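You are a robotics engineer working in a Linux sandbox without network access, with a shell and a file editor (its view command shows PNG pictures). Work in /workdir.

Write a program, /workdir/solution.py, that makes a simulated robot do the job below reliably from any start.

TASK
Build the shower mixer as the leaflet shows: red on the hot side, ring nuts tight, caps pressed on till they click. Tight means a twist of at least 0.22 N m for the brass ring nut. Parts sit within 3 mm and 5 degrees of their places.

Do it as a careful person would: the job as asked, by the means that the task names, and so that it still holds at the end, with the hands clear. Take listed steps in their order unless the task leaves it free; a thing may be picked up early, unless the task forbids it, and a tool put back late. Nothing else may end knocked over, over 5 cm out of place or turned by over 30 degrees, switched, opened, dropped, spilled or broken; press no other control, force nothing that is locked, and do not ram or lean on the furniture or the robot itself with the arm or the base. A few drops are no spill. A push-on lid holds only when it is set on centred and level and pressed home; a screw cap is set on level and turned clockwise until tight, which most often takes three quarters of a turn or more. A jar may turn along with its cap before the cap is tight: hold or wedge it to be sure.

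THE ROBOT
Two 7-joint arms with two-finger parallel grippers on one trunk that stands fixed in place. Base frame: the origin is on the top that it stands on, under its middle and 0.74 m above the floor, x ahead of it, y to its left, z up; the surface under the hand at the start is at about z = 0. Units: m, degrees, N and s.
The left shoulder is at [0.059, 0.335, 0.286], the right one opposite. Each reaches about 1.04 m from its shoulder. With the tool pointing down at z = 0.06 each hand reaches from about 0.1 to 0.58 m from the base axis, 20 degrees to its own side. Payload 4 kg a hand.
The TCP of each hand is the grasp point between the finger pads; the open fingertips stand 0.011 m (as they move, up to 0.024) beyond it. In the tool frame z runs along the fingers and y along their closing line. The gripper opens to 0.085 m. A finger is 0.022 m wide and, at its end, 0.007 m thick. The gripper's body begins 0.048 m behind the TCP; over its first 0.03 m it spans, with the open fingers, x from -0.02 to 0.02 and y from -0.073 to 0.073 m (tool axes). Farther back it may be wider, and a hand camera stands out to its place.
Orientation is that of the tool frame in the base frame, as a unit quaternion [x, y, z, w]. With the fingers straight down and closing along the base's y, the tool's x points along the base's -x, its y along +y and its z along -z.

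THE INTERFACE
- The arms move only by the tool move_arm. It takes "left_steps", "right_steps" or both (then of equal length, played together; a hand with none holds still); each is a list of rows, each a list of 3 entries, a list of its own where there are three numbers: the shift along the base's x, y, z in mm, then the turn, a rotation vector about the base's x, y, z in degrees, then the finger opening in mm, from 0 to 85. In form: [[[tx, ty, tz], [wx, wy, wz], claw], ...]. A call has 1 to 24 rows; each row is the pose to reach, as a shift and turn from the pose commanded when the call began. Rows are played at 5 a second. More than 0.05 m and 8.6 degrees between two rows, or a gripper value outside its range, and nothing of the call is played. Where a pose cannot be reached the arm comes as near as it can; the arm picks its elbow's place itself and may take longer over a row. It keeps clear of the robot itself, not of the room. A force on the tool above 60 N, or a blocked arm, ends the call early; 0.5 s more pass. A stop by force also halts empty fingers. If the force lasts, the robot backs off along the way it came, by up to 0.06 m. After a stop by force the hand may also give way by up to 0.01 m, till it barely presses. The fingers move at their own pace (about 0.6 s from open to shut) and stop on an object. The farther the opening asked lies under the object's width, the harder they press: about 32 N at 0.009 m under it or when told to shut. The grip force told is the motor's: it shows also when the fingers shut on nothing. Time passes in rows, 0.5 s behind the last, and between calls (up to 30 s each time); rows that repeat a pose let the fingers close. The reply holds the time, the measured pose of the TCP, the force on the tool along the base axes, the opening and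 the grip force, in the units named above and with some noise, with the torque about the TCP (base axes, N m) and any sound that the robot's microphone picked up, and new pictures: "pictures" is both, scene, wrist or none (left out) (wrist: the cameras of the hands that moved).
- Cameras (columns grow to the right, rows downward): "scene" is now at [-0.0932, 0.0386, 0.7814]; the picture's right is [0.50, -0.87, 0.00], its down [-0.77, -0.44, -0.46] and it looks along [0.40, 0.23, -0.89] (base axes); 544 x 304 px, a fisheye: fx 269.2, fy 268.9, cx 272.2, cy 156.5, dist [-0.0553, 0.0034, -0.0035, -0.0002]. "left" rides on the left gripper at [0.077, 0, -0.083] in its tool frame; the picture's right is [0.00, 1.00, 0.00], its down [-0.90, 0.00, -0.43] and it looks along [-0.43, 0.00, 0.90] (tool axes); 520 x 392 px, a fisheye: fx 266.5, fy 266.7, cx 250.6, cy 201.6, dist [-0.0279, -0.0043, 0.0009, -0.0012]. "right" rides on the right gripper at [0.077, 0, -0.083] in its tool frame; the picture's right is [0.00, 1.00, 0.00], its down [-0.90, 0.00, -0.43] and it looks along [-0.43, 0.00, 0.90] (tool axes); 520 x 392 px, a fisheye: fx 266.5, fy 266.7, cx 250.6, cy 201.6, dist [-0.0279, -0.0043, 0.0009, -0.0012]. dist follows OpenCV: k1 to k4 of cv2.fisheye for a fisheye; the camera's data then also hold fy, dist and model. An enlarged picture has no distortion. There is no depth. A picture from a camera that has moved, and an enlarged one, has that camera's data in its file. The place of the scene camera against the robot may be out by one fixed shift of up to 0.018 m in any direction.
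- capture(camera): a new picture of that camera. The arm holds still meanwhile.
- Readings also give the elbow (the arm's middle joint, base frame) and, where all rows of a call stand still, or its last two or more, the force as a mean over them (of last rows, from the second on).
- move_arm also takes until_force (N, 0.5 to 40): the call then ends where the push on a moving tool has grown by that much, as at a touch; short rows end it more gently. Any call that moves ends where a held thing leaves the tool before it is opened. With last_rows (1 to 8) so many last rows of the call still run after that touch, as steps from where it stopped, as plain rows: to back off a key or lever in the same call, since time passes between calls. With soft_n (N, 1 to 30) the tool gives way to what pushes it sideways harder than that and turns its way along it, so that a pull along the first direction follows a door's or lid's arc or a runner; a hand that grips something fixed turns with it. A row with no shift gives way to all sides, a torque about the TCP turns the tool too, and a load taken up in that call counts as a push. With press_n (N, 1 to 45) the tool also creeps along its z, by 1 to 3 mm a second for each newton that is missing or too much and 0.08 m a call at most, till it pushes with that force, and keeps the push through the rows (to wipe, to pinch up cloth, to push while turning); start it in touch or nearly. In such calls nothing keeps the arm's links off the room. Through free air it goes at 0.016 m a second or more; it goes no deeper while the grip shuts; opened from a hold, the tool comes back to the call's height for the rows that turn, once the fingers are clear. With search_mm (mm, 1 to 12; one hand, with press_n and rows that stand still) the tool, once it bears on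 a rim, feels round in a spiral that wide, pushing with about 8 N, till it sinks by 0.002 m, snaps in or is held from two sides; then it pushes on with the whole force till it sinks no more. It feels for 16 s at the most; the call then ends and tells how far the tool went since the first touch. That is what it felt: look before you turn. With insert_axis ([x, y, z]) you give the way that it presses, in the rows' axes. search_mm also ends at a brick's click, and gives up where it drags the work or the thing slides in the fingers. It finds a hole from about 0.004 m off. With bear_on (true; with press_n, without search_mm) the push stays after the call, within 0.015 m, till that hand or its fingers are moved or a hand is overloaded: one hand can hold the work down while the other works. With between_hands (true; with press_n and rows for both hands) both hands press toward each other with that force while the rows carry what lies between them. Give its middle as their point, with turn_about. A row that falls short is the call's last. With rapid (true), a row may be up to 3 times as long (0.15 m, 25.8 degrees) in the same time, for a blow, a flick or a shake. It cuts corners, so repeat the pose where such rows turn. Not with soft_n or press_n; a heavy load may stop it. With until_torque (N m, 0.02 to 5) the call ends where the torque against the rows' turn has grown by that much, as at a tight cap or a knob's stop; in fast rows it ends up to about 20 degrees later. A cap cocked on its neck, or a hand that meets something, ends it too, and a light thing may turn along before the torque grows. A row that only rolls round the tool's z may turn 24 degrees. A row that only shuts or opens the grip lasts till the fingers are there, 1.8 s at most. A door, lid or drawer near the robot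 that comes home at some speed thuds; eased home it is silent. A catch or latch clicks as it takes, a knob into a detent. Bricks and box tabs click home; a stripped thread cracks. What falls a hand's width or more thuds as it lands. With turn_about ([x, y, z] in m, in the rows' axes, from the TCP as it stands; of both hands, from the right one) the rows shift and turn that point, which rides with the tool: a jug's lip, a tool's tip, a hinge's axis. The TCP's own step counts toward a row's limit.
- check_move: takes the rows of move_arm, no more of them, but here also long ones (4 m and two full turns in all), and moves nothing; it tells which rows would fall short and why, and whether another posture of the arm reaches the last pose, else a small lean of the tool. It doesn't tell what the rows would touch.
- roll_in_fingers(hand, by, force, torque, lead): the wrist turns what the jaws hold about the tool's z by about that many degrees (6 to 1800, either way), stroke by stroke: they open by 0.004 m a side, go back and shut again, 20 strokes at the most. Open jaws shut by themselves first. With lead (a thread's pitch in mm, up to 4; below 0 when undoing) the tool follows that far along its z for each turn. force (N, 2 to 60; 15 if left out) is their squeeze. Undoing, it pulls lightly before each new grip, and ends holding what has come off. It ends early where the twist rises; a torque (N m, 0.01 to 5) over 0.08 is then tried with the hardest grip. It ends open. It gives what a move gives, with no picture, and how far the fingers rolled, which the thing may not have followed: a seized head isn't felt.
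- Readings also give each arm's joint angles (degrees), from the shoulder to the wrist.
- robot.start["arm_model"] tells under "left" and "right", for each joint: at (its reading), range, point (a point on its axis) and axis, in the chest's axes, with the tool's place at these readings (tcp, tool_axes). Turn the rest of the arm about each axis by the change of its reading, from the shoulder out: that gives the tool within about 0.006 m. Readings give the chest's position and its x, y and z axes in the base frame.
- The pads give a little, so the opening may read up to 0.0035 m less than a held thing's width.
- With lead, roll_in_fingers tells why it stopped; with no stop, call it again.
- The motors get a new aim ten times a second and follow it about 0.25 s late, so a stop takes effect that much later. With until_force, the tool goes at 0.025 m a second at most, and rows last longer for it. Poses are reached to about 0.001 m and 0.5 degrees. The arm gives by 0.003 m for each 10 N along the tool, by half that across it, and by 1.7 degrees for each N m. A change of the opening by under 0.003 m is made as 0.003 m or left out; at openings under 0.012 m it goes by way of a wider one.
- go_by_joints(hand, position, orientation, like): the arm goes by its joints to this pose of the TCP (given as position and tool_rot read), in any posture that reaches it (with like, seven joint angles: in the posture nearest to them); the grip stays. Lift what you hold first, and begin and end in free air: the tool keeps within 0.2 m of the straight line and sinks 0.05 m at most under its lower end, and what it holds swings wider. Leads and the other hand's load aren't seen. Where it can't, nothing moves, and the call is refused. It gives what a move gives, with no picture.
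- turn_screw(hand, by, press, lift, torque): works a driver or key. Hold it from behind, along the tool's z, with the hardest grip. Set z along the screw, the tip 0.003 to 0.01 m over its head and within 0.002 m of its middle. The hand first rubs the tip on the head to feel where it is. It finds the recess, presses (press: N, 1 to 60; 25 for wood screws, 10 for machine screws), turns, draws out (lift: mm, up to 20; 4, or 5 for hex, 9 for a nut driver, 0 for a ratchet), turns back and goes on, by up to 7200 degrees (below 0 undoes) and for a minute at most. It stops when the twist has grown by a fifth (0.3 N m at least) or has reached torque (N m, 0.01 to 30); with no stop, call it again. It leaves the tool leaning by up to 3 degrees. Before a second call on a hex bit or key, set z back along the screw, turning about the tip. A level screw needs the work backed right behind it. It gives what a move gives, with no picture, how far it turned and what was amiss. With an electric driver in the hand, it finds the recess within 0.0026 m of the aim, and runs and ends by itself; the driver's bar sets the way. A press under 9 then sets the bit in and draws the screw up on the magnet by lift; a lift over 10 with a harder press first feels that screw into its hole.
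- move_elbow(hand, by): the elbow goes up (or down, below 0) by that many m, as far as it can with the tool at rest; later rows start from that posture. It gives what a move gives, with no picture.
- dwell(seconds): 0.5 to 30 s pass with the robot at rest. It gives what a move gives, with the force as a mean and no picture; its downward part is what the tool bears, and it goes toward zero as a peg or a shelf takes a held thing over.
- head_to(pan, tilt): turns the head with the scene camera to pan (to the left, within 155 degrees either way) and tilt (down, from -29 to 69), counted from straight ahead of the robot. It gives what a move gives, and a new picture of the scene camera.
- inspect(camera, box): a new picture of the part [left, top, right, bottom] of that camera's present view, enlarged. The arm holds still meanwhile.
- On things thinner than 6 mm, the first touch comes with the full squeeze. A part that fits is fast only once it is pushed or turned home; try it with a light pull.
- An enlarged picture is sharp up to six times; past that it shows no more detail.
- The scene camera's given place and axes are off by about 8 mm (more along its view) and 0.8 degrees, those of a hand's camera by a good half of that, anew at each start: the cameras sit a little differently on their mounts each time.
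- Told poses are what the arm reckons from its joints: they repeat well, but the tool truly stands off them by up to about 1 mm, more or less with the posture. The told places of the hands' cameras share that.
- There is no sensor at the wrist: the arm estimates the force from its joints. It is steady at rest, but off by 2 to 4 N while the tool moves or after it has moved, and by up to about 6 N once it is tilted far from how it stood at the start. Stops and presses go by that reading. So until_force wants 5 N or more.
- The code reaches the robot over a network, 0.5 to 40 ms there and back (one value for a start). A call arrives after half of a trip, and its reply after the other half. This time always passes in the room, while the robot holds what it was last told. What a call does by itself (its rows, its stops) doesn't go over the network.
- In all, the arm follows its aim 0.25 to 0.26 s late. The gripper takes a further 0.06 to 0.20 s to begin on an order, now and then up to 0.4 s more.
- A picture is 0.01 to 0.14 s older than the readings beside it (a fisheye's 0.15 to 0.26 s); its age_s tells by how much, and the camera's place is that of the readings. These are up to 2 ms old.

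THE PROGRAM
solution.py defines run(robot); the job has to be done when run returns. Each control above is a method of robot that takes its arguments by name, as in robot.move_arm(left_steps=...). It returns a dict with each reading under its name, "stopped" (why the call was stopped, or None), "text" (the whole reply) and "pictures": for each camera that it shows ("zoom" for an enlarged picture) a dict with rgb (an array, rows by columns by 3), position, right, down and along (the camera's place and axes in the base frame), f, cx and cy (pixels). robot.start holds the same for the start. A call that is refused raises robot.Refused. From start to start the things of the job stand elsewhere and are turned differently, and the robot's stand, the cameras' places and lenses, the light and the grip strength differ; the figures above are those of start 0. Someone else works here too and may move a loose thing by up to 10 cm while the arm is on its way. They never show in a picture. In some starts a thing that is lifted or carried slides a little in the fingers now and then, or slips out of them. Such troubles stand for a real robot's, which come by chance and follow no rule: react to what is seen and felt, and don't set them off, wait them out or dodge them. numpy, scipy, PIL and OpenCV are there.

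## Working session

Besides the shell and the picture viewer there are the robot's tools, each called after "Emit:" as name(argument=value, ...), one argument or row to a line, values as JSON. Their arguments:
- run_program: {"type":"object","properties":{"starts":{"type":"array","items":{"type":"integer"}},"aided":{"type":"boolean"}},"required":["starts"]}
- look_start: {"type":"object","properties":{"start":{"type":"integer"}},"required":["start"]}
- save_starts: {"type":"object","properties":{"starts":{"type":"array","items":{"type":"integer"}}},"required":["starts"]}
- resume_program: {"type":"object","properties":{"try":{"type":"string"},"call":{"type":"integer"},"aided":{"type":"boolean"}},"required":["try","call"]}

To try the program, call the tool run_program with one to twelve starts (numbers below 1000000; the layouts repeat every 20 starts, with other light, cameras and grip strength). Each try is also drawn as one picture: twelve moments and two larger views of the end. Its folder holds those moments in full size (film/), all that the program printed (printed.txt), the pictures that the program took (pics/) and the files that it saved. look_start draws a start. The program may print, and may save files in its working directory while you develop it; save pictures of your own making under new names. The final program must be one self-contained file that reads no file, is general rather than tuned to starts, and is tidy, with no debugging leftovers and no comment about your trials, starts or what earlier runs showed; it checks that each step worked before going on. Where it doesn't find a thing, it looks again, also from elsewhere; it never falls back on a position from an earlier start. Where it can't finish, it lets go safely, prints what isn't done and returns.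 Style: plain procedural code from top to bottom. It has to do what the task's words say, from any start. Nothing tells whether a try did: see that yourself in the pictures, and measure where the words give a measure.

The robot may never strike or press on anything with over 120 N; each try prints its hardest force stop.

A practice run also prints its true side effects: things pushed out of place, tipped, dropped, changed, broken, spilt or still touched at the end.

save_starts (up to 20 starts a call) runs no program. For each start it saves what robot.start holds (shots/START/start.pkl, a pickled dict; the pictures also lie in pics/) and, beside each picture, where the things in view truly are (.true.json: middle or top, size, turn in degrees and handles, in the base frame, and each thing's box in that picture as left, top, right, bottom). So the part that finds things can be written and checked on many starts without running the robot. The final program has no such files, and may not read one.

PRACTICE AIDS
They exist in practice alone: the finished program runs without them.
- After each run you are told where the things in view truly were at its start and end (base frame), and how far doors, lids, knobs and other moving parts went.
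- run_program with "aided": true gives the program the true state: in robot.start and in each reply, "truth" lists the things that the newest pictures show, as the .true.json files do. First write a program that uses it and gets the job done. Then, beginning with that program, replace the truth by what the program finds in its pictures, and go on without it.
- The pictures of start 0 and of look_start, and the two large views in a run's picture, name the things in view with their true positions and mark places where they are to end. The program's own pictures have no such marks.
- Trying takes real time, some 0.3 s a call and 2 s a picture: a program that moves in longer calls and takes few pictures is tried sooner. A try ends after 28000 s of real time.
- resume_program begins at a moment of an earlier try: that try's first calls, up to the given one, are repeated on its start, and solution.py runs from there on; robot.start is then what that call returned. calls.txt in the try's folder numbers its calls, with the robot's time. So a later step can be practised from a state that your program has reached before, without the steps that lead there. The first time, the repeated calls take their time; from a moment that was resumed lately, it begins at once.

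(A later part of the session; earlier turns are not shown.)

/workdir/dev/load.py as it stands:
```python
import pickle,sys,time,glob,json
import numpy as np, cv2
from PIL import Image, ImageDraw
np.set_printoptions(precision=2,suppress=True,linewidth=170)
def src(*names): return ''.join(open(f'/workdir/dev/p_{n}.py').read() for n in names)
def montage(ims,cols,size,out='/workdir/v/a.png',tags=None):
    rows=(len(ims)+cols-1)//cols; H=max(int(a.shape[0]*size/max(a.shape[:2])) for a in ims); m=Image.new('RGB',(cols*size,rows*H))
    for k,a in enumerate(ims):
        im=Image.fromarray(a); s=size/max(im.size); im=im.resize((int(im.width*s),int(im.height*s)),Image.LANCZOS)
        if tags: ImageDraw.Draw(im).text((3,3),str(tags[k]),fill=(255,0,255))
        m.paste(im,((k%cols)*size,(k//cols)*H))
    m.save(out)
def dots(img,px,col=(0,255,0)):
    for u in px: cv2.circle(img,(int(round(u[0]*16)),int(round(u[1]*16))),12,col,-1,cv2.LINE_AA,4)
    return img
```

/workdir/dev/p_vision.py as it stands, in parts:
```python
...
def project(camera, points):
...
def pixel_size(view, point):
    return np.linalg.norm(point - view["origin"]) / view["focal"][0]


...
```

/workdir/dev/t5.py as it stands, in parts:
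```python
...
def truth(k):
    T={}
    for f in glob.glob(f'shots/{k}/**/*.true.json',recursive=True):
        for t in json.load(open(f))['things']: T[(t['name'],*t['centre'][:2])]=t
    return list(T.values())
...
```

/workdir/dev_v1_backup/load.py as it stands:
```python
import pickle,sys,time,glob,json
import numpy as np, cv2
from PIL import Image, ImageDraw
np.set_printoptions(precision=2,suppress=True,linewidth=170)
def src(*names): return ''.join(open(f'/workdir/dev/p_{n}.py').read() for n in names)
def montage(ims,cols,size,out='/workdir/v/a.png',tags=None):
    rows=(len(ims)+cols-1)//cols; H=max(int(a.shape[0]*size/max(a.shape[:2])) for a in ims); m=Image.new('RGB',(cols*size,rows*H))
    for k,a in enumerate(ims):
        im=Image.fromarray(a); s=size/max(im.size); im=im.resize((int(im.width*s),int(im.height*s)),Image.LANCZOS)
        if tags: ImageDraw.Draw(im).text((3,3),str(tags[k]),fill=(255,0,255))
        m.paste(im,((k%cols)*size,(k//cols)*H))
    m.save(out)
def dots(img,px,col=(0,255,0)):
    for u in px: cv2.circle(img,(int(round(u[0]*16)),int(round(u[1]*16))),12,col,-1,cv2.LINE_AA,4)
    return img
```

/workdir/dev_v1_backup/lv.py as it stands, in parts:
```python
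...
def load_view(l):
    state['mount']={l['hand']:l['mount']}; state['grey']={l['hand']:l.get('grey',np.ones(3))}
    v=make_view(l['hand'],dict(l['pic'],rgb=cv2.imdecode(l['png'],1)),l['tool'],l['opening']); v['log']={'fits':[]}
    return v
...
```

Emit:
run_program(
  starts=[29,30,32,34,35,36,38,39,45,37],
)

```text
start 29: the program ran to its end; ended at 1007 s after 436 calls; force stops 0; side effects: none; picture: runs/026_start29/film.png
truly, at the start (base frame, m): red mixer cartridge middle [0.402, 0.334, 0.04], turned 63.0 degrees; white mixer cartridge middle [0.35, 0.32, 0.037], turned -90.0 degrees; blue mixer cartridge middle [0.35, 0.44, 0.044], turned -90.0 degrees; chrome cover plate middle [0.355, -0.159, 0.015], turned -86.0 degrees; chrome sleeve middle [0.278, -0.094, 0.011], turned -86.0 degrees; black fluted handle middle [0.21, -0.093, 0.015], turned -86.0 degrees; chrome sleeve middle [0.283, -0.164, 0.011], turned -86.0 degrees; black fluted handle middle [0.215, -0.173, 0.015], turned -86.0 degrees; brass ring nut middle [0.278, 0.447, 0.011], turned -90.0 degrees; brass ring nut middle [0.278, 0.38, 0.011], turned -90.0 degrees; brass ring nut middle [0.278, 0.312, 0.011], turned -90.0 degrees; red index cap middle [0.212, 0.345, 0.011], turned -90.0 degrees; blue index cap middle [0.212, 0.415, 0.011], turned -90.0 degrees; chrome diverter cap middle [0.251, -0.246, 0.016], turned -86.0 degrees; teal beach shorts middle [0.534, 0.54, 0.034], its own corners (two of the hem, then the upper outer ends) [[0.488, 0.551, 0.001], [0.497, 0.422, 0.001], [0.602, 0.422, 0.006], [0.627, 0.571, 0.002]], the middle of its top edge [0.554, 0.465, 0.001], 18% lying open; shower mixer leaflet middle [0.552, 0.097, 0.133], turned -91.0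 degrees
truly, at the end (base frame, m): red mixer cartridge middle [0.311, 0.195, 0.076], turned -178.0 degrees; white mixer cartridge middle [0.31, 0.119, 0.069], turned -136.0 degrees; blue mixer cartridge middle [0.31, 0.044, 0.076], turned -157.0 degrees; chrome cover plate middle [0.311, 0.12, 0.066], turned -90.0 degrees; chrome sleeve middle [0.31, 0.195, 0.078], turned -86.0 degrees; black fluted handle middle [0.31, 0.195, 0.097], turned -57.0 degrees; chrome sleeve middle [0.31, 0.044, 0.078], turned 94.0 degrees; black fluted handle middle [0.31, 0.044, 0.098], turned -102.0 degrees; brass ring nut middle [0.31, 0.195, 0.055], turned -89.0 degrees; brass ring nut middle [0.31, 0.12, 0.055], turned -107.0 degrees; brass ring nut middle [0.31, 0.045, 0.055], turned -69.0 degrees; red index cap middle [0.311, 0.195, 0.115], turned 150.0 degrees; blue index cap middle [0.31, 0.044, 0.115], turned 48.0 degrees; chrome diverter cap middle [0.31, 0.119, 0.099], turned -72.0 degrees; teal beach shorts middle [0.534, 0.54, 0.034], its own corners (two of the hem, then the upper outer ends) [[0.488, 0.551, 0.001], [0.497, 0.422, 0.001], [0.602, 0.422, 0.006], [0.627, 0.571, 0.002]], the middle of its top edge [0.554, 0.465, 0.001], 18% lying open; cartridge tray middle [0.28, 0.38, 0.006], turned -90.0 degrees
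The mixer is built.

start 30: the program ran to its end; ended at 964 s after 398 calls; force stops 0; side effects: none; picture: runs/026_start30/film.png
truly, at the start (base frame, m): red mixer cartridge middle [0.41, 0.245, 0.04], turned -178.0 degrees; white mixer cartridge middle [0.35, 0.32, 0.037], turned -90.0 degrees; blue mixer cartridge middle [0.35, 0.44, 0.044], turned -90.0 degrees; chrome cover plate middle [0.35, -0.165, 0.015], turned -95.0 degrees; chrome sleeve middle [0.284, -0.089, 0.011], turned -95.0 degrees; black fluted handle middle [0.217, -0.079, 0.015], turned -95.0 degrees; chrome sleeve middle [0.279, -0.159, 0.011], turned -95.0 degrees; black fluted handle middle [0.21, -0.158, 0.015], turned -95.0 degrees; brass ring nut middle [0.278, 0.447, 0.011], turned -90.0 degrees; brass ring nut middle [0.278, 0.38, 0.011], turned -90.0 degrees; brass ring nut middle [0.278, 0.312, 0.011], turned -90.0 degrees; red index cap middle [0.212, 0.345, 0.011], turned -90.0 degrees; blue index cap middle [0.212, 0.415, 0.011], turned -90.0 degrees; chrome diverter cap middle [0.234, -0.236, 0.016], turned -95.0 degrees; teal beach shorts middle [0.534, 0.541, 0.034], its own corners (two of the hem, then the upper outer ends) [[0.488, 0.551, 0.001], [0.497, 0.422, 0.001], [0.601, 0.423, 0.006], [0.627, 0.571, 0.002]], the middle of its top edge [0.554, 0.465, 0.001], 18% lying open; shower mixer leaflet middle [0.554, 0.123, 0.133], turned -89.0 degrees
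truly, at the end (base frame, m): red mixer cartridge middle [0.31, 0.194, 0.076], turned -42.0 degrees; white mixer cartridge middle [0.31, 0.12, 0.069], turned -135.0 degrees; blue mixer cartridge middle [0.31, 0.044, 0.076], turned -157.0 degrees; chrome cover plate middle [0.311, 0.119, 0.066], turned -90.0 degrees; chrome sleeve middle [0.31, 0.194, 0.078], turned -94.0 degrees; black fluted handle middle [0.31, 0.194, 0.098], turned -58.0 degrees; chrome sleeve middle [0.31, 0.044, 0.078], turned 93.0 degrees; black fluted handle middle [0.31, 0.044, 0.097], turned -126.0 degrees; brass ring nut middle [0.309, 0.195, 0.055], turned -82.0 degrees; brass ring nut middle [0.31, 0.045, 0.055], turned -108.0 degrees; brass ring nut middle [0.31, 0.12, 0.055], turned -144.0 degrees; red index cap middle [0.31, 0.194, 0.115], turned 38.0 degrees; blue index cap middle [0.31, 0.044, 0.115], turned 30.0 degrees; chrome diverter cap middle [0.31, 0.12, 0.099], turned -72.0 degrees; teal beach shorts middle [0.534, 0.541, 0.034], its own corners (two of the hem, then the upper outer ends) [[0.488, 0.551, 0.001], [0.497, 0.422, 0.001], [0.601, 0.423, 0.006], [0.627, 0.571, 0.002]], the middle of its top edge [0.554, 0.465, 0.001], 18% lying open; cartridge tray middle [0.28, 0.38, 0.006], turned -90.0 degrees
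The mixer is built.

start 32: the program ran to its end; ended at 975 s after 410 calls; force stops 0; side effects: none; picture: runs/026_start32/film.png
truly, at the start (base frame, m): red mixer cartridge middle [0.409, 0.355, 0.04], turned -66.0 degrees; white mixer cartridge middle [0.35, 0.308, 0.037], turned -94.0 degrees; blue mixer cartridge middle [0.358, 0.427, 0.044], turned -94.0 degrees; chrome cover plate middle [0.35, -0.17, 0.015], turned -90.0 degrees; chrome sleeve middle [0.278, -0.1, 0.011], turned -90.0 degrees; black fluted handle middle [0.21, -0.095, 0.015], turned -90.0 degrees; chrome sleeve middle [0.278, -0.17, 0.011], turned -90.0 degrees; black fluted handle middle [0.21, -0.175, 0.015], turned -90.0 degrees; brass ring nut middle [0.287, 0.44, 0.011], turned -94.0 degrees; brass ring nut middle [0.283, 0.372, 0.011], turned -94.0 degrees; brass ring nut middle [0.278, 0.305, 0.011], turned -94.0 degrees; red index cap middle [0.214, 0.342, 0.011], turned -94.0 degrees; blue index cap middle [0.219, 0.412, 0.011], turned -94.0 degrees; chrome diverter cap middle [0.24, -0.25, 0.016], turned -90.0 degrees; shower mixer leaflet middle [0.535, 0.102, 0.133], turned -90.0 degrees; shower mixer body middle [0.31, 0.12, 0.029], turned -90.0 degrees
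truly, at the end (base frame, m): red mixer cartridge middle [0.311, 0.195, 0.076], turned 106.0 degrees; white mixer cartridge middle [0.311, 0.12, 0.069], turned -139.0 degrees; blue mixer cartridge middle [0.31, 0.045, 0.076], turned -147.0 degrees; chrome cover plate middle [0.311, 0.121, 0.066], turned -90.0 degrees; chrome sleeve middle [0.311, 0.195, 0.078], turned -89.0 degrees; black fluted handle middle [0.311, 0.194, 0.097], turned -171.0 degrees; chrome sleeve middle [0.31, 0.045, 0.078], turned 90.0 degrees; black fluted handle middle [0.311, 0.044, 0.097], turned -106.0 degrees; brass ring nut middle [0.311, 0.195, 0.055], turned -92.0 degrees; brass ring nut middle [0.31, 0.045, 0.055], turned -151.0 degrees; brass ring nut middle [0.31, 0.12, 0.055], turned -143.0 degrees; red index cap middle [0.311, 0.195, 0.115], turned 41.0 degrees; blue index cap middle [0.31, 0.045, 0.115], turned 56.0 degrees; chrome diverter cap middle [0.311, 0.12, 0.099], turned -75.0 degrees; teal beach shorts middle [0.534, 0.54, 0.034], its own corners (two of the hem, then the upper outer ends) [[0.488, 0.551, 0.001], [0.497, 0.422, 0.001], [0.602, 0.422, 0.006], [0.627, 0.571, 0.002]], the middle of its top edge [0.554, 0.465, 0.001], 18% lying open; cartridge tray middle [0.284, 0.372, 0.006], turned -94.0 degrees
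The mixer is built.

start 34: the program ran to its end; ended at 1116 s after 494 calls; force stops 0; side effects: none; picture: runs/026_start34/film.png
truly, at the start (base frame, m): red mixer cartridge middle [0.331, 0.411, 0.044], turned -73.0 degrees; white mixer cartridge middle [0.346, 0.37, 0.037], turned -163.0 degrees; blue mixer cartridge middle [0.352, 0.457, 0.044], turned -86.0 degrees; chrome cover plate middle [0.35, -0.17, 0.015], turned -90.0 degrees; chrome sleeve middle [0.278, -0.1, 0.011], turned -90.0 degrees; black fluted handle middle [0.21, -0.095, 0.015], turned -90.0 degrees; chrome sleeve middle [0.278, -0.17, 0.011], turned -90.0 degrees; black fluted handle middle [0.21, -0.175, 0.015], turned -90.0 degrees; brass ring nut middle [0.28, 0.46, 0.011], turned -86.0 degrees; brass ring nut middle [0.284, 0.392, 0.011], turned -86.0 degrees; brass ring nut middle [0.289, 0.325, 0.011], turned -86.0 degrees; red index cap middle [0.221, 0.353, 0.011], turned -86.0 degrees; blue index cap middle [0.216, 0.423, 0.011], turned -86.0 degrees; chrome diverter cap middle [0.24, -0.25, 0.016], turned -90.0 degrees; shower mixer leaflet middle [0.527, 0.096, 0.133], turned -90.0 degrees; shower mixer body middle [0.31, 0.12, 0.029], turned -90.0 degrees
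truly, at the end (base frame, m): red mixer cartridge middle [0.311, 0.195, 0.076], turned 150.0 degrees; white mixer cartridge middle [0.311, 0.12, 0.069], turned 122.0 degrees; blue mixer cartridge middle [0.31, 0.044, 0.076], turned -161.0 degrees; chrome cover plate middle [0.312, 0.119, 0.066], turned -90.0 degrees; chrome sleeve middle [0.311, 0.195, 0.078], turned -90.0 degrees; black fluted handle middle [0.311, 0.195, 0.097], turned 145.0 degrees; chrome sleeve middle [0.31, 0.044, 0.078], turned 98.0 degrees; black fluted handle middle [0.31, 0.045, 0.097], turned -120.0 degrees; brass ring nut middle [0.311, 0.195, 0.055], turned -150.0 degrees; brass ring nut middle [0.31, 0.045, 0.055], turned -93.0 degrees; brass ring nut middle [0.31, 0.12, 0.055], turned -124.0 degrees; red index cap middle [0.311, 0.195, 0.115], turned 38.0 degrees; blue index cap middle [0.31, 0.044, 0.115], turned 43.0 degrees; chrome diverter cap middle [0.311, 0.12, 0.099], turned -75.0 degrees; teal beach shorts middle [0.534, 0.54, 0.034], its own corners (two of the hem, then the upper outer ends) [[0.488, 0.551, 0.001], [0.497, 0.422, 0.001], [0.602, 0.422, 0.006], [0.627, 0.571, 0.002]], the middle of its top edge [0.554, 0.465, 0.001], 18% lying open; cartridge tray middle [0.287, 0.392, 0.006], turned -86.0 degrees
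The mixer is built.

start 35: the program ran to its end; ended at 955 s after 408 calls; force stops 0; side effects: none; picture: runs/026_start35/film.png
truly, at the start (base frame, m): red mixer cartridge middle [0.408, 0.457, 0.04], turned -109.0 degrees; white mixer cartridge middle [0.368, 0.399, 0.037], turned -164.0 degrees; blue mixer cartridge middle [0.348, 0.537, 0.044], turned -91.0 degrees; chrome cover plate middle [0.344, -0.081, 0.015], turned -94.0 degrees; chrome sleeve middle [0.286, 0.008, 0.011], turned -176.0 degrees; black fluted handle middle [0.209, 0.003, 0.015], turned -94.0 degrees; chrome sleeve middle [0.272, -0.076, 0.011], turned -94.0 degrees; black fluted handle middle [0.204, -0.077, 0.015], turned -94.0 degrees; brass ring nut middle [0.276, 0.546, 0.011], turned -91.0 degrees; brass ring nut middle [0.275, 0.478, 0.011], turned -91.0 degrees; brass ring nut middle [0.274, 0.411, 0.011], turned -91.0 degrees; red index cap middle [0.208, 0.444, 0.011], turned -91.0 degrees; blue index cap middle [0.21, 0.514, 0.011], turned -91.0 degrees; chrome diverter cap middle [0.229, -0.154, 0.016], turned -94.0 degrees; teal beach shorts middle [0.534, 0.64, 0.034], its own corners (two of the hem, then the upper outer ends) [[0.489, 0.651, 0.001], [0.497, 0.522, 0.001], [0.602, 0.522, 0.006], [0.627, 0.671, 0.002]], the middle of its top edge [0.554, 0.565, 0.001], 18% lying open; shower mixer leaflet middle [0.525, 0.211, 0.133], turned -88.0 degrees
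truly, at the end (base frame, m): red mixer cartridge middle [0.31, 0.295, 0.076], turned 71.0 degrees; white mixer cartridge middle [0.31, 0.22, 0.069], turned 151.0 degrees; blue mixer cartridge middle [0.31, 0.145, 0.076], turned -166.0 degrees; chrome cover plate middle [0.312, 0.22, 0.066], turned -90.0 degrees; chrome sleeve middle [0.31, 0.296, 0.078], turned 94.0 degrees; black fluted handle middle [0.31, 0.145, 0.097], turned -72.0 degrees; chrome sleeve middle [0.31, 0.145, 0.078], turned -94.0 degrees; black fluted handle middle [0.31, 0.296, 0.097], turned -40.0 degrees; brass ring nut middle [0.31, 0.295, 0.055], turned -30.0 degrees; brass ring nut middle [0.31, 0.22, 0.055], turned -114.0 degrees; brass ring nut middle [0.31, 0.145, 0.055], turned -112.0 degrees; red index cap middle [0.31, 0.295, 0.115], turned 20.0 degrees; blue index cap middle [0.31, 0.145, 0.115], turned 92.0 degrees; chrome diverter cap middle [0.31, 0.22, 0.099], turned -69.0 degrees; cartridge tray middle [0.277, 0.478, 0.006], turned -91.0 degrees; teal beach shorts middle [0.534, 0.64, 0.034], its own corners (two of the hem, then the upper outer ends) [[0.489, 0.651, 0.001], [0.497, 0.522, 0.001], [0.602, 0.522, 0.006], [0.627, 0.671, 0.002]], the middle of its top edge [0.554, 0.565, 0.001], 18% lying open
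The mixer is built.

start 36: the program ran to its end; ended at 975 s after 412 calls; force stops 0; side effects: none; picture: runs/026_start36/film.png
truly, at the start (base frame, m): red mixer cartridge middle [0.33, 0.303, 0.044], turned 35.0 degrees; white mixer cartridge middle [0.41, 0.295, 0.033], turned -86.0 degrees; blue mixer cartridge middle [0.345, 0.447, 0.044], turned -89.0 degrees; chrome cover plate middle [0.358, -0.159, 0.015], turned -90.0 degrees; chrome sleeve middle [0.286, -0.089, 0.011], turned -90.0 degrees; black fluted handle middle [0.218, -0.083, 0.015], turned -90.0 degrees; chrome sleeve middle [0.286, -0.159, 0.011], turned -90.0 degrees; black fluted handle middle [0.218, -0.163, 0.015], turned -90.0 degrees; brass ring nut middle [0.273, 0.453, 0.011], turned -89.0 degrees; brass ring nut middle [0.274, 0.386, 0.011], turned -89.0 degrees; brass ring nut middle [0.275, 0.318, 0.011], turned -89.0 degrees; red index cap middle [0.209, 0.35, 0.011], turned -89.0 degrees; blue index cap middle [0.208, 0.42, 0.011], turned -89.0 degrees; chrome diverter cap middle [0.247, -0.239, 0.016], turned -90.0 degrees; teal beach shorts middle [0.534, 0.54, 0.034], its own corners (two of the hem, then the upper outer ends) [[0.488, 0.551, 0.001], [0.497, 0.422, 0.001], [0.602, 0.422, 0.006], [0.627, 0.571, 0.002]], the middle of its top edge [0.554, 0.465, 0.001], 18% lying open; shower mixer leaflet middle [0.549, 0.105, 0.133], turned -88.0 degrees
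truly, at the end (base frame, m): red mixer cartridge middle [0.31, 0.194, 0.076], turned 20.0 degrees; white mixer cartridge middle [0.31, 0.119, 0.069], turned 27.0 degrees; blue mixer cartridge middle [0.31, 0.044, 0.076], turned -164.0 degrees; chrome cover plate middle [0.311, 0.12, 0.066], turned -90.0 degrees; chrome sleeve middle [0.31, 0.044, 0.078], turned -90.0 degrees; black fluted handle middle [0.31, 0.194, 0.097], turned -61.0 degrees; chrome sleeve middle [0.31, 0.194, 0.078], turned -90.0 degrees; black fluted handle middle [0.31, 0.044, 0.097], turned -121.0 degrees; brass ring nut middle [0.31, 0.194, 0.055], turned -88.0 degrees; brass ring nut middle [0.31, 0.044, 0.055], turned -104.0 degrees; brass ring nut middle [0.31, 0.119, 0.055], turned 118.0 degrees; red index cap middle [0.31, 0.194, 0.115], turned 39.0 degrees; blue index cap middle [0.31, 0.044, 0.115], turned 31.0 degrees; chrome diverter cap middle [0.31, 0.119, 0.099], turned -75.0 degrees; teal beach shorts middle [0.534, 0.54, 0.034], its own corners (two of the hem, then the upper outer ends) [[0.488, 0.551, 0.001], [0.497, 0.422, 0.001], [0.602, 0.422, 0.006], [0.627, 0.571, 0.002]], the middle of its top edge [0.554, 0.465, 0.001], 18% lying open; cartridge tray middle [0.276, 0.386, 0.006], turned -89.0 degrees
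The mixer is built.

start 38: the program ran to its end; ended at 960 s after 416 calls; force stops 0; side effects: none; picture: runs/026_start38/film.png
truly, at the start (base frame, m): red mixer cartridge middle [0.404, 0.291, 0.04], turned 63.0 degrees; white mixer cartridge middle [0.35, 0.32, 0.037], turned -90.0 degrees; blue mixer cartridge middle [0.35, 0.44, 0.044], turned -90.0 degrees; chrome cover plate middle [0.359, -0.16, 0.015], turned -86.0 degrees; chrome sleeve middle [0.282, -0.096, 0.011], turned -86.0 degrees; black fluted handle middle [0.213, -0.096, 0.015], turned -86.0 degrees; chrome sleeve middle [0.287, -0.166, 0.011], turned -86.0 degrees; black fluted handle middle [0.22, -0.176, 0.015], turned -86.0 degrees; brass ring nut middle [0.278, 0.447, 0.011], turned -90.0 degrees; brass ring nut middle [0.278, 0.38, 0.011], turned -90.0 degrees; brass ring nut middle [0.278, 0.312, 0.011], turned -90.0 degrees; red index cap middle [0.212, 0.345, 0.011], turned -90.0 degrees; blue index cap middle [0.212, 0.415, 0.011], turned -90.0 degrees; chrome diverter cap middle [0.255, -0.248, 0.016], turned -86.0 degrees; shower mixer leaflet middle [0.545, 0.104, 0.133], turned -87.0 degrees; shower mixer body middle [0.31, 0.12, 0.029], turned -90.0 degrees
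truly, at the end (base frame, m): red mixer cartridge middle [0.311, 0.194, 0.076], turned -172.0 degrees; white mixer cartridge middle [0.311, 0.119, 0.069], turned -135.0 degrees; blue mixer cartridge middle [0.311, 0.044, 0.076], turned -158.0 degrees; chrome cover plate middle [0.311, 0.12, 0.066], turned -90.0 degrees; chrome sleeve middle [0.311, 0.194, 0.078], turned -48.0 degrees; black fluted handle middle [0.311, 0.044, 0.097], turned -108.0 degrees; chrome sleeve middle [0.311, 0.044, 0.078], turned -85.0 degrees; black fluted handle middle [0.311, 0.195, 0.097], turned -90.0 degrees; brass ring nut middle [0.311, 0.045, 0.055], turned 32.0 degrees; brass ring nut middle [0.311, 0.12, 0.055], turned -105.0 degrees; brass ring nut middle [0.311, 0.195, 0.055], turned -121.0 degrees; red index cap middle [0.311, 0.194, 0.115], turned 150.0 degrees; blue index cap middle [0.311, 0.044, 0.115], turned 37.0 degrees; chrome diverter cap middle [0.311, 0.119, 0.099], turned -66.0 degrees; teal beach shorts middle [0.534, 0.54, 0.034], its own corners (two of the hem, then the upper outer ends) [[0.488, 0.551, 0.001], [0.497, 0.422, 0.001], [0.602, 0.422, 0.006], [0.627, 0.571, 0.002]], the middle of its top edge [0.554, 0.465, 0.001], 18% lying open; cartridge tray middle [0.28, 0.38, 0.006], turned -90.0 degrees
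The mixer is built.

start 39: the program ran to its end; ended at 932 s after 403 calls; force stops 0; side effects: none; picture: runs/026_start39/film.png
truly, at the start (base frame, m): red mixer cartridge middle [0.35, 0.48, 0.044], turned -90.0 degrees; white mixer cartridge middle [0.405, 0.464, 0.033], turned -100.0 degrees; blue mixer cartridge middle [0.35, 0.54, 0.044], turned -90.0 degrees; chrome cover plate middle [0.347, -0.056, 0.015], turned -87.0 degrees; chrome sleeve middle [0.282, 0.021, 0.011], turned 80.0 degrees; black fluted handle middle [0.203, 0.012, 0.015], turned -87.0 degrees; chrome sleeve middle [0.275, -0.06, 0.011], turned -87.0 degrees; black fluted handle middle [0.207, -0.068, 0.015], turned -87.0 degrees; brass ring nut middle [0.278, 0.547, 0.011], turned -90.0 degrees; brass ring nut middle [0.278, 0.48, 0.011], turned -90.0 degrees; brass ring nut middle [0.295, 0.407, 0.011], turned -4.0 degrees; red index cap middle [0.212, 0.445, 0.011], turned -90.0 degrees; blue index cap middle [0.212, 0.515, 0.011], turned -90.0 degrees; chrome diverter cap middle [0.241, -0.142, 0.016], turned -87.0 degrees; trim tray middle [0.277, -0.06, 0.006], turned -87.0 degrees; teal beach shorts middle [0.534, 0.64, 0.034], its own corners (two of the hem, then the upper outer ends) [[0.489, 0.651, 0.001], [0.497, 0.522, 0.001], [0.602, 0.522, 0.006], [0.627, 0.671, 0.002]], the middle of its top edge [0.554, 0.565, 0.001], 18% lying open
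truly, at the end (base frame, m): red mixer cartridge middle [0.311, 0.295, 0.076], turned -52.0 degrees; white mixer cartridge middle [0.311, 0.22, 0.069], turned 42.0 degrees; blue mixer cartridge middle [0.311, 0.145, 0.076], turned -172.0 degrees; chrome cover plate middle [0.312, 0.22, 0.066], turned -90.0 degrees; chrome sleeve middle [0.311, 0.295, 0.078], turned 147.0 degrees; black fluted handle middle [0.311, 0.145, 0.097], turned -79.0 degrees; chrome sleeve middle [0.311, 0.144, 0.078], turned -87.0 degrees; black fluted handle middle [0.312, 0.295, 0.097], turned -64.0 degrees; brass ring nut middle [0.311, 0.22, 0.055], turned 113.0 degrees; brass ring nut middle [0.311, 0.295, 0.055], turned -132.0 degrees; brass ring nut middle [0.311, 0.145, 0.055], turned -12.0 degrees; red index cap middle [0.311, 0.295, 0.115], turned 21.0 degrees; blue index cap middle [0.311, 0.145, 0.115], turned 105.0 degrees; chrome diverter cap middle [0.311, 0.22, 0.099], turned -64.0 degrees; cartridge tray middle [0.28, 0.48, 0.006], turned -90.0 degrees; teal beach shorts middle [0.534, 0.64, 0.034], its own corners (two of the hem, then the upper outer ends) [[0.489, 0.651, 0.001], [0.497, 0.522, 0.001], [0.602, 0.522, 0.006], [0.627, 0.671, 0.002]], the middle of its top edge [0.554, 0.565, 0.001], 18% lying open
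The mixer is built.

start 45: the program ran to its end; ended at 1034 s after 450 calls; force stops 0; side effects: none; picture: runs/026_start45/film.png
truly, at the start (base frame, m): red mixer cartridge middle [0.342, 0.402, 0.044], turned -92.0 degrees; white mixer cartridge middle [0.407, 0.296, 0.033], turned -104.0 degrees; blue mixer cartridge middle [0.344, 0.462, 0.044], turned -92.0 degrees; chrome cover plate middle [0.352, -0.159, 0.015], turned -94.0 degrees; chrome sleeve middle [0.284, -0.085, 0.011], turned -94.0 degrees; black fluted handle middle [0.217, -0.076, 0.015], turned -94.0 degrees; chrome sleeve middle [0.28, -0.155, 0.011], turned -94.0 degrees; black fluted handle middle [0.212, -0.155, 0.015], turned -94.0 degrees; brass ring nut middle [0.273, 0.472, 0.011], turned -92.0 degrees; brass ring nut middle [0.27, 0.405, 0.011], turned -92.0 degrees; brass ring nut middle [0.268, 0.337, 0.011], turned -92.0 degrees; red index cap middle [0.203, 0.372, 0.011], turned -92.0 degrees; blue index cap middle [0.206, 0.442, 0.011], turned -92.0 degrees; chrome diverter cap middle [0.237, -0.232, 0.016], turned -94.0 degrees; shower mixer leaflet middle [0.544, 0.126, 0.133], turned -89.0 degrees; shower mixer body middle [0.31, 0.12, 0.029], turned -90.0 degrees
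truly, at the end (base frame, m): red mixer cartridge middle [0.311, 0.194, 0.076], turned -171.0 degrees; white mixer cartridge middle [0.311, 0.119, 0.069], turned 9.0 degrees; blue mixer cartridge middle [0.311, 0.044, 0.076], turned -168.0 degrees; chrome cover plate middle [0.311, 0.119, 0.066], turned -90.0 degrees; chrome sleeve middle [0.311, 0.195, 0.078], turned -94.0 degrees; black fluted handle middle [0.311, 0.195, 0.097], turned -57.0 degrees; chrome sleeve middle [0.311, 0.044, 0.078], turned -48.0 degrees; black fluted handle middle [0.311, 0.045, 0.097], turned -124.0 degrees; brass ring nut middle [0.31, 0.195, 0.055], turned -92.0 degrees; brass ring nut middle [0.311, 0.045, 0.055], turned -135.0 degrees; brass ring nut middle [0.31, 0.12, 0.055], turned -122.0 degrees; red index cap middle [0.311, 0.194, 0.115], turned 27.0 degrees; blue index cap middle [0.311, 0.044, 0.115], turned 165.0 degrees; chrome diverter cap middle [0.311, 0.119, 0.099], turned -74.0 degrees; teal beach shorts middle [0.534, 0.54, 0.034], its own corners (two of the hem, then the upper outer ends) [[0.488, 0.551, 0.001], [0.497, 0.422, 0.001], [0.602, 0.422, 0.006], [0.627, 0.571, 0.002]], the middle of its top edge [0.554, 0.465, 0.001], 18% lying open; cartridge tray middle [0.272, 0.405, 0.006], turned -92.0 degrees
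The mixer is built.

start 37: the program ran to its end; ended at 1071 s after 462 calls; force stops 0; side effects: none; picture: runs/026_start37/film.png
truly, at the start (base frame, m): red mixer cartridge middle [0.35, 0.38, 0.044], turned -90.0 degrees; white mixer cartridge middle [0.403, 0.355, 0.033], turned 169.0 degrees; blue mixer cartridge middle [0.35, 0.44, 0.044], turned -90.0 degrees; chrome cover plate middle [0.35, -0.17, 0.015], turned -90.0 degrees; chrome sleeve middle [0.278, -0.1, 0.011], turned -90.0 degrees; black fluted handle middle [0.21, -0.095, 0.015], turned -90.0 degrees; chrome sleeve middle [0.278, -0.17, 0.011], turned -90.0 degrees; black fluted handle middle [0.21, -0.175, 0.015], turned -90.0 degrees; brass ring nut middle [0.278, 0.447, 0.011], turned -90.0 degrees; brass ring nut middle [0.278, 0.38, 0.011], turned -90.0 degrees; brass ring nut middle [0.278, 0.312, 0.011], turned -90.0 degrees; red index cap middle [0.212, 0.345, 0.011], turned -90.0 degrees; blue index cap middle [0.212, 0.415, 0.011], turned -90.0 degrees; chrome diverter cap middle [0.24, -0.25, 0.016], turned -90.0 degrees; teal beach shorts middle [0.534, 0.54, 0.034], its own corners (two of the hem, then the upper outer ends) [[0.488, 0.551, 0.001], [0.497, 0.422, 0.001], [0.602, 0.422, 0.006], [0.627, 0.571, 0.002]], the middle of its top edge [0.554, 0.465, 0.001], 18% lying open; shower mixer leaflet middle [0.541, 0.092, 0.133], turned -90.0 degrees
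truly, at the end (base frame, m): red mixer cartridge middle [0.31, 0.195, 0.076], turned -74.0 degrees; white mixer cartridge middle [0.311, 0.12, 0.069], turned -26.0 degrees; blue mixer cartridge middle [0.31, 0.044, 0.076], turned -157.0 degrees; chrome cover plate middle [0.31, 0.119, 0.066], turned -91.0 degrees; chrome sleeve middle [0.31, 0.195, 0.078], turned -45.0 degrees; black fluted handle middle [0.31, 0.044, 0.098], turned -105.0 degrees; chrome sleeve middle [0.31, 0.044, 0.078], turned -90.0 degrees; black fluted handle middle [0.311, 0.194, 0.097], turned -103.0 degrees; brass ring nut middle [0.31, 0.195, 0.055], turned -93.0 degrees; brass ring nut middle [0.31, 0.045, 0.055], turned -92.0 degrees; brass ring nut middle [0.31, 0.12, 0.055], turned -144.0 degrees; red index cap middle [0.31, 0.195, 0.115], turned 38.0 degrees; blue index cap middle [0.31, 0.044, 0.115], turned 37.0 degrees; chrome diverter cap middle [0.311, 0.12, 0.099], turned -75.0 degrees; teal beach shorts middle [0.534, 0.54, 0.034], its own corners (two of the hem, then the upper outer ends) [[0.488, 0.551, 0.001], [0.497, 0.422, 0.001], [0.602, 0.422, 0.006], [0.627, 0.571, 0.002]], the middle of its top edge [0.554, 0.465, 0.001], 18% lying open; cartridge tray middle [0.28, 0.38, 0.006], turned -90.0 degrees
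The mixer is built.
```

```bash
cd /workdir && cp -r dev dev_v2_backup
python3 dev/an.py 026 | grep -vE "# held .*\[[-0-9. e]*\] \[[-0-9. e]*\] 0\.[67-9]" | cut -c1-200; grep -c "held thing left" runs/026*/log.txt
```

```text
== 026_start29
s4 v34 # sight nut [278.1 309.2 3.668] [-1.553 -3.858 -0.03003] 0.04414
s4 v35 # scan br.nut[279, 381, 4]1.29 br.nut[309, 313, 4]1.29 bl.in
s5 v47 # sight nut [311.6 44.93 52.66] [0.1213 0.00955 0.2242] 0.5865
== 026_start30
s11 v67 342 move l t866.1 p[309.0 200.6 139.3] hd-90.9 ln25.5 rl1.5 w18.9 g43.1 e0.70 {'press_n': 10 'search_mm': 3 'insert_axis': [0 0 -1]}  >> the left tool went since the first touch: [-0.0011 0.00
s12 v71 367 move l t922.0 p[307.3 48.3 139.3] hd-60.4 ln20.1 rl1.0 w18.9 g42.5 e0.69 {'press_n': 10 'search_mm': 3 'insert_axis': [0 0 -1]}  >> the left tool went since the first touch: [-0.0009 0.0 0
== 026_start32
== 026_start34
s6 v48 240 move r t678.0 p[349.4 -172.0 182.9] hd90.0 ln-0.0 rl-0.2 w44.0 g0.1 e0.70   >> stopped in row 7 (right hand): the held thing left the tool
s6 v49 # scan re.index [223, 353, 4]1.04 bl.index [218, 423, 4]0.93
s6 v50 # scan re.index [223, 353, 4]1.04 bl.index [218, 423, 4]0.93
s6 v51 # scan pl.plate[351, -170, 12]1.31 pl.sleeve[280, -101, 4]1.
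s6 v52 # check [-1.76 1.114 -2.481] [0.2416 -0.1279 -1.598] 0.253
s6 v53 # check [-1.64 1.22 -0.9755] [0.1628 -0.008113 -1.298] 0.41
s6 v54 # check [-0.8958 -0.5528 0.3192] [0.09184 -0.09806 -1.321] 0.3456
s9 v69 # sight handle [215.2 -96.2 4.289] [3.567 -0.8922 -0.0007974] 0.01628
s9 v70 # scan pl.handle[212, -175, 4]1.13 pl.handle[259, -139, 4]1.
s11 v82 # check [0.3128 0.5983 2.033] [-0.03846 0.06957 -0.0001064] 0.7969
== 026_start35
== 026_start36
s11 v68 # check [0.3418 0.2997 2.052] [0.01507 0.0889 0] 0.7745
== 026_start37
s3 v27 134 move l t268.8 p[276.8 449.5 190.3] hd-90.0 ln10.0 rl0.1 w30.8 g0.0 e0.70   >> stopped in row 7 (left hand): the held thing left the tool
s3 v28 # scan br.nut[276, 448, 4]1.32 br.nut[278, 313, 4]1.30 br.nu
s3 v29 # scan br.nut[279, 313, 4]1.17 br.nut[276, 448, 4]1.32 br.nu
s3 v30 # scan pl.plate[351, -169, 12]1.28 pl.sleeve[279, -169, 4]1.
s3 v31 # check [3.916 1.369 4.568] [0.2013 0.2365 0.0001061] 0.2812
s3 v32 # check [-1.6 3.711 0.4704] [-0.4656 -0.4249 0.0001742] 0.243
s3 v33 # check [4.205 2.646 -0.08683] [-0.1636 -0.1691 0] 0.2401
s5 v46 # sight nut [277.4 380.8 3.58] [-0.4074 0.575 0.005833] 0.005955
s5 v47 # scan br.nut[276, 438, 4]1.31 re.index [212, 345, 4]0.96 bl
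s6 v58 277 move l t776.4 p[310.4 120.4 144.9] hd-90.4 ln-0.2 rl-0.0 w44.0 g0.0 e0.69   >> stopped in row 4 (left hand): the held thing left the tool
s6 v59 # scan re.index [212, 346, 4]1.03 bl.index [213, 416, 4]0.93
s6 v60 # scan re.index [212, 346, 4]1.03 bl.index [213, 416, 4]0.93
s6 v61 # scan pl.sleeve[279, -169, 4]1.24 pl.handle[211, -174, 4]1.
== 026_start38
s3 v27 # sight nut [278.1 447.1 3.674] [-0.2397 -0.1679 -0.01488] 0.03645
s3 v28 # scan br.nut[278, 312, 4]1.34 br.nut[278, 379, 4]1.32 br.nu
== 026_start39
== 026_start45
s12 v73 375 go_b l t899.6 p[258.3 162.8 211.2] hd11.3 ln2.4 rl-0.2 w7.5 g0.2 e0.71   >> heard: thud  stopped (left hand): the held thing left the tool
s12 v74 # scan pl.divert[238, -232, 4]0.93
s12 v75 # scan bl.index [251, 153, 0]0.88 pl.divert[238, -232, 4]0.9
s12 v76 # scan pl.divert[238, -232, 4]0.96 bl.index [251, 153, 0]0.8
s12 v77 # check [-2.612 -3.704 -0.1025] [-0.01519 0.03466 7.404e-05] 0.04831
s12 v78 # check [-3.86 -1.223 0.4789] [0.008316 -0.08397 0] 0.05484
s12 v79 # check [-3.261 3.623 0.5711] [-0.0335 -0.01338 0] 0.05061
runs/026_start29/log.txt:0
runs/026_start30/log.txt:0
runs/026_start32/log.txt:0
runs/026_start34/log.txt:1
runs/026_start35/log.txt:0
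runs/026_start36/log.txt:0
runs/026_start37/log.txt:2
runs/026_start38/log.txt:0
runs/026_start39/log.txt:0
runs/026_start45/log.txt:1
```

```bash
cd /workdir && python3 dev/lv.py 026_start45 75 80 026_start37 58 60 62 024_start2 $(python3 - <<'E'
import pickle
n=len(pickle.load(open('/workdir/runs/024_start2/log.pkl','rb'))['views']); print(f'{n-3}:{n}')
E
) -r; grep -E "^27[0-9] |^28[0-9] " runs/026_start37/log.txt | cut -c1-200 | head -12; cat dev/e14.py
```

```text
270 move l t768.3 p[349.3 -169.3 189.9] hd-90.4 ln-0.2 rl-0.0 F[-1.3 2.5 -0.5] T[-0.35 -0.19 -0.09] w55.9 g42.8 j[59 42 -2 67 1 72 30] e0.60  
271 go_b l t771.6 p[244.6 119.9 190.0] hd-90.3 ln-0.2 rl-0.0 F[-1.7 1.4 -0.2] T[-0.26 -0.46 0.12] w55.9 g43.0 j[47 6 -1 125 0 49 42] e0.70  
272 move l t772.7 p[244.2 120.3 150.3] hd-90.3 ln-0.2 rl-0.0 F[-2.1 0.4 -1.7] T[-0.03 -0.42 0.07] w55.9 g43.5 j[47 11 -2 129 1 40 41] e0.70  
274 view 57
276 view 58
277 move l t776.4 p[310.4 120.4 144.9] hd-90.4 ln-0.2 rl-0.0 F[-3.0 2.1 -1.6] T[-0.39 -0.55 0.02] w44.0 g0.0 j[40 16 0 122 0 42 50] e0.69  >> stopped in row 4 (left hand): the held thing left the tool
278 move l t780.0 p[310.3 121.0 92.1] hd-90.3 ln-0.2 rl-0.0 F[-3.4 3.0 0.2] T[-0.42 -0.53 0.04] w44.0 g0.1 j[39 23 0 126 0 31 50] e0.67 {'until_force': 7} >> stopped in row 15 (left hand): TOUCH
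279 move l t781.1 p[310.3 121.0 92.0] hd-90.4 ln-0.1 rl-0.1 F[-3.3 2.5 0.0] T[-0.45 -0.54 0.06] w55.9 g0.1 j[40 23 0 126 0 31 50] e0.67  
280 move l t782.4 p[309.5 121.0 170.1] hd-90.4 ln-0.1 rl0.1 F[-0.6 1.6 -2.6] T[-0.23 -0.1 0.15] w55.9 g0.0 j[39 13 -1 120 0 47 50] e0.69  
281 move l t783.1 p[309.8 120.5 190.5] hd-90.3 ln-0.1 rl-0.1 F[-1.1 0.8 -2.7] T[-0.21 -0.25 0.07] w55.9 g0.1 j[39 11 -1 118 0 51 50] e0.70  
282 go_b l t786.0 p[301.3 390.4 349.2] hd-0.2 ln-7.9 rl-0.0 F[-0.5 1.3 0.2] T[-0.22 -0.22 -0.06] w55.9 g0.2 j[-10 -3 2 102 2 88 12] e0.71  
284 view 59

def experiment(robot):
    begin(robot); find_body(); calibrate('left'); survey(0)
    rng = np.random.default_rng(int(abs(robot.start['left_position'][1]) * 1e4))
    for k, part in enumerate(sorted(state['loose'], key=lambda p: 'cartridge' not in p['shape'])):
        shape = part['shape']
        here = obstacles(part['pose'][0], part)
        cost, lean, heading = min((c + 0.4 * l, l, h) for l in range(0, 46, 5) for c, h in [best_heading('left', shape, part['pose'], l, here)])
        if not np.isfinite(cost) or pick('left', part, heading, lean) is None:
            print('skip', shape); continue
        p0, a = tool_pose('left'); foot = part['pose'][0]
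        carry = k % 2
        if carry:
            rise('left')
            goal = socket_at(0, CRUISE); p = reading('left', 'position'); d = goal - p; n = np.linalg.norm(d)
            line('left', p + d / n * max(n - 0.17, 0.005) * rng.uniform(0.3, 1)); p = reading('left', 'position')
            rows = [[(d / n * 15 * i).tolist(), [0, 0, 0], float(state['opening']['left'] * 1000) if i < 2 else 70] for i in range(1, 7)]
        else:
            line('left', p0 + rng.uniform(0.01, 0.05) * UP)
            rows = [[[0, 0, 20 * i], [0, 0, 0], 70] for i in range(1, 6)]
        call('move_arm', left_steps=rows); state['aim'] = {}; state['opening']['left'] = 0.07
        p = reading('left', 'position')
        r = call('capture', camera='scene')
        note('!dropped', shape, 'carry' if carry else 'lift', foot, p)
    survey(0)
    r = call('capture', camera='scene'); T = {(t['name'], *t['centre']): t for t in r['truth']}
    for side in (0.27, 0, -0.29):
        look_down(state['body'][0] + [-0.02, side, 0], 0.21)
        T.update({(t['name'], *t['centre']): t for t in call('capture', camera='left')['truth']})
    pickle.dump(list(T.values()), open('truth.pkl', 'wb'))
    print([(t['name'][:14], t.get('tilt')) for t in T.values() if t.get('tilt')])
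```

View /workdir/v/a.png

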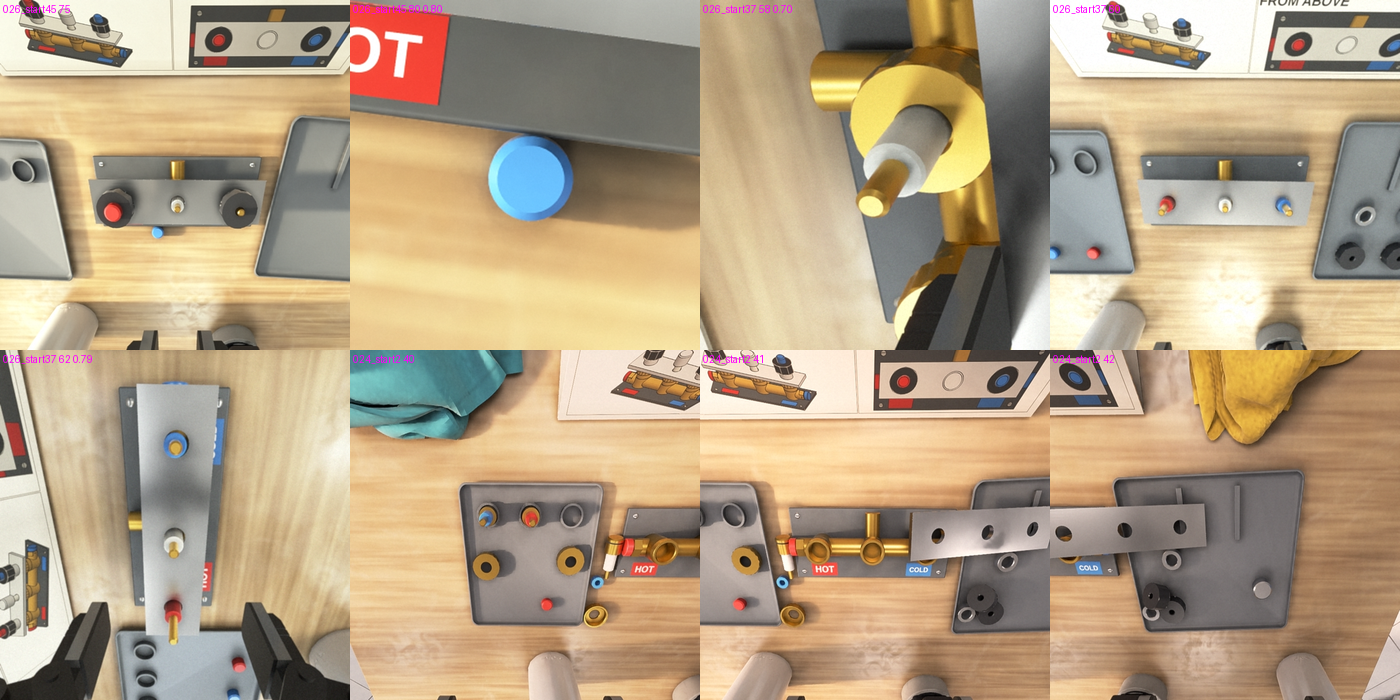

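```bash
cd /workdir
cat dev/t5.py | head -40; python3 - <<'E'
import pickle
for s in (2,6,13):
    print(s,[(t['name'][:12],t['centre'],t['yaw'],t.get('tilt')) for t in pickle.load(open(f'/workdir/runs/024_start{s}/truth.pkl','rb')) if t.get('tilt')])
print(pickle.load(open(f'/workdir/runs/024_start2/truth.pkl','rb'))[:3])
E
```

```text
# offline: plans and routes for all layouts from the truth
import sys; sys.path.insert(0,'dev')
from load import *
exec(src('head','motion','vision','bench','task'))
def note(*a): pass
def truth(k):
    T={}
    for f in glob.glob(f'shots/{k}/**/*.true.json',recursive=True):
        for t in json.load(open(f))['things']: T[(t['name'],*t['centre'][:2])]=t
    return list(T.values())
def kind(n):
    for key,sh,col in (('red mixer','long cartridge','red'),('blue mixer','long cartridge','blue'),('white mixer','short cartridge','plain'),('nut','nut','brass'),('plate','plate','plain'),('sleeve','sleeve','plain'),('handle','handle','plain'),('red index','index cap','red'),('blue index','index cap','blue'),('diverter','diverter cap','plain')):
        if key in n: return sh,col
class Fake:
    Refused=KeyError
    def __init__(s):
        s.start={}; s.t=0; s.via=0; s.worst=0
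        for h,p in (('left',[.43,.55,.29]),('right',[.37,.04,.28])): s.put(h,np.array(p),attitude(180))
    def put(s,h,p,a,q=None):
        s.start.update({f'{h}_position':p,f'{h}_tool_rot':Rotation.from_matrix(a).as_quat(),f'{h}_joint angles':posture(h,p,a,0) if q is None else q,'text':'','stopped':None}); return s.start
    def go_by_joints(s,hand,position,orientation,like):
        q0=s.start[f'{hand}_joint angles']; s.t+=0.6+np.abs(q0-like).max()/20
        assert np.linalg.norm(pose_of(hand,like)[0]-position)<1e-6,(hand,position,like)
        assert np.abs(pose_of(hand,like)[1]-Rotation.from_quat(orientation).as_matrix()).max()<1e-6
        s.ends=np.minimum(getattr(s,'ends',1),clearance(hand,np.array(like))[0])
        s.via+=np.allclose(like[1:6],DRAWN_IN)
        for q in np.linspace(q0,like,30):
            c=clearance(hand,q)-np.minimum(clearance(hand,q0),clearance(hand,np.array(like))); s.low=np.minimum(getattr(s,'low',c),c)
        return s.put(hand,np.array(position),Rotation.from_quat(orientation).as_matrix(),np.array(like))
def rise(h,height=CRUISE):
    p,a=tool_pose(h)
    if p[2]<height-0.003: R.put(h,np.r_[p[:2],height],a)
if __name__=='__main__':
  for k in map(int,sys.argv[1:]):
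    T=truth(k); R=Fake(); begin(R); t0=time.time()
    B=(0.26,0.17) if k==11 else (0.31,0.22) if k in (0,6,8,15,19) else (0.31,0.12)
    state['body']=(np.r_[B,SOCKET_TOP],turned(90))
    for t in T:
        if kind(t['name']):
            sh,col=kind(t['name']); state['loose'].append(dict(shape=sh,colour=col,pose=(np.r_[t['centre'][:2],t['foot_top_z'][0]],turned(t['yaw']))))
2 [('white mixer ', [0.29, 0.252, 0.01], 103.0, 98), ('chrome cover', [0.335, -0.035, 0.042], -89.0, 17), ('chrome sleev', [0.199, -0.046, 0.011], 108.0, 180), ('black fluted', [0.233, -0.061, 0.027], -88.0, 47), ('brass ring n', [0.19, 0.259, 0.007], -134.0, 180), ('blue index c', [0.252, 0.266, 0.007], 68.0, 180)]
6 [('red mixer ca', [0.292, 0.38, 0.02], -36.0, 83), ('chrome cover', [0.353, 0.018, 0.015], -91.0, 1), ('blue index c', [0.187, 0.4, 0.014], -6.0, 90), ('chrome diver', [0.29, 0.083, 0.015], 96.0, 90)]
13 [('red mixer ca', [0.332, 0.316, 0.019], 81.0, 99), ('chrome cover', [0.346, -0.056, 0.016], -98.0, 1), ('chrome sleev', [0.303, -0.056, 0.015], -93.0, 17), ('black fluted', [0.264, -0.07, 0.015], -20.0, 180), ('brass ring n', [0.262, 0.268, 0.015], -114.0, 157)]
[{'name': 'red mixer cartridge', 'centre': [0.349, 0.38, 0.044], 'size': [0.024, 0.024, 0.08], 'yaw': -90.0, 'tilt': 0, 'foot_top_z': [0.004, 0.085]}, {'name': 'white mixer cartridge', 'centre': [0.29, 0.252, 0.01], 'size': [0.024, 0.024, 0.066], 'yaw': 103.0, 'tilt': 98, 'foot_top_z': [-0.011, 0.032]}, {'name': 'blue mixer cartridge', 'centre': [0.35, 0.439, 0.044], 'size': [0.024, 0.024, 0.08], 'yaw': -98.0, 'tilt': 0, 'foot_top_z': [0.004, 0.085]}]
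```

```bash
cd /workdir && cat > dev/t8.py <<'E'
import sys; sys.path.insert(0,'/workdir/dev')
from lv import *
ims=[];tags=[]
for s in (2,6,13):
    V=pickle.load(open(f'/workdir/runs/024_start{s}/log.pkl','rb'))['views'][-3:]
    vs=[load_view(l) for l in V]; seen=set()
    for t in pickle.load(open(f'/workdir/runs/024_start{s}/truth.pkl','rb')):
        key=(t['name'],round(t['centre'][0],2),round(t['centre'][1],2))
        if (t.get('tilt') or 0)>8 and key not in seen and 'plate' not in t['name'] and 'leaf' not in t['name'] and 'short' not in t['name']:
            seen.add(key); c=np.array(t['centre'])
            v=min(vs,key=lambda v:np.linalg.norm(project(v,c)-np.array(v['rgb'].shape[1::-1])/2)); u=project(v,c).astype(int)
            im=np.pad(v['rgb'],((80,80),(80,80),(0,0)))[u[1]:u[1]+160,u[0]:u[0]+160]
            if im.shape[:2]==(160,160): ims.append(im); tags.append(f"{s} {t['name'][:14]} {t['tilt']}")
print(vs[0]['rgb'].shape,pixel_size(vs[0],np.array([0.3,0.39,0])))
montage(ims,5,280,tags=tags)
E
python3 dev/t8.py
```

```text
(520, 520, 3) 0.0011295139860455473
```

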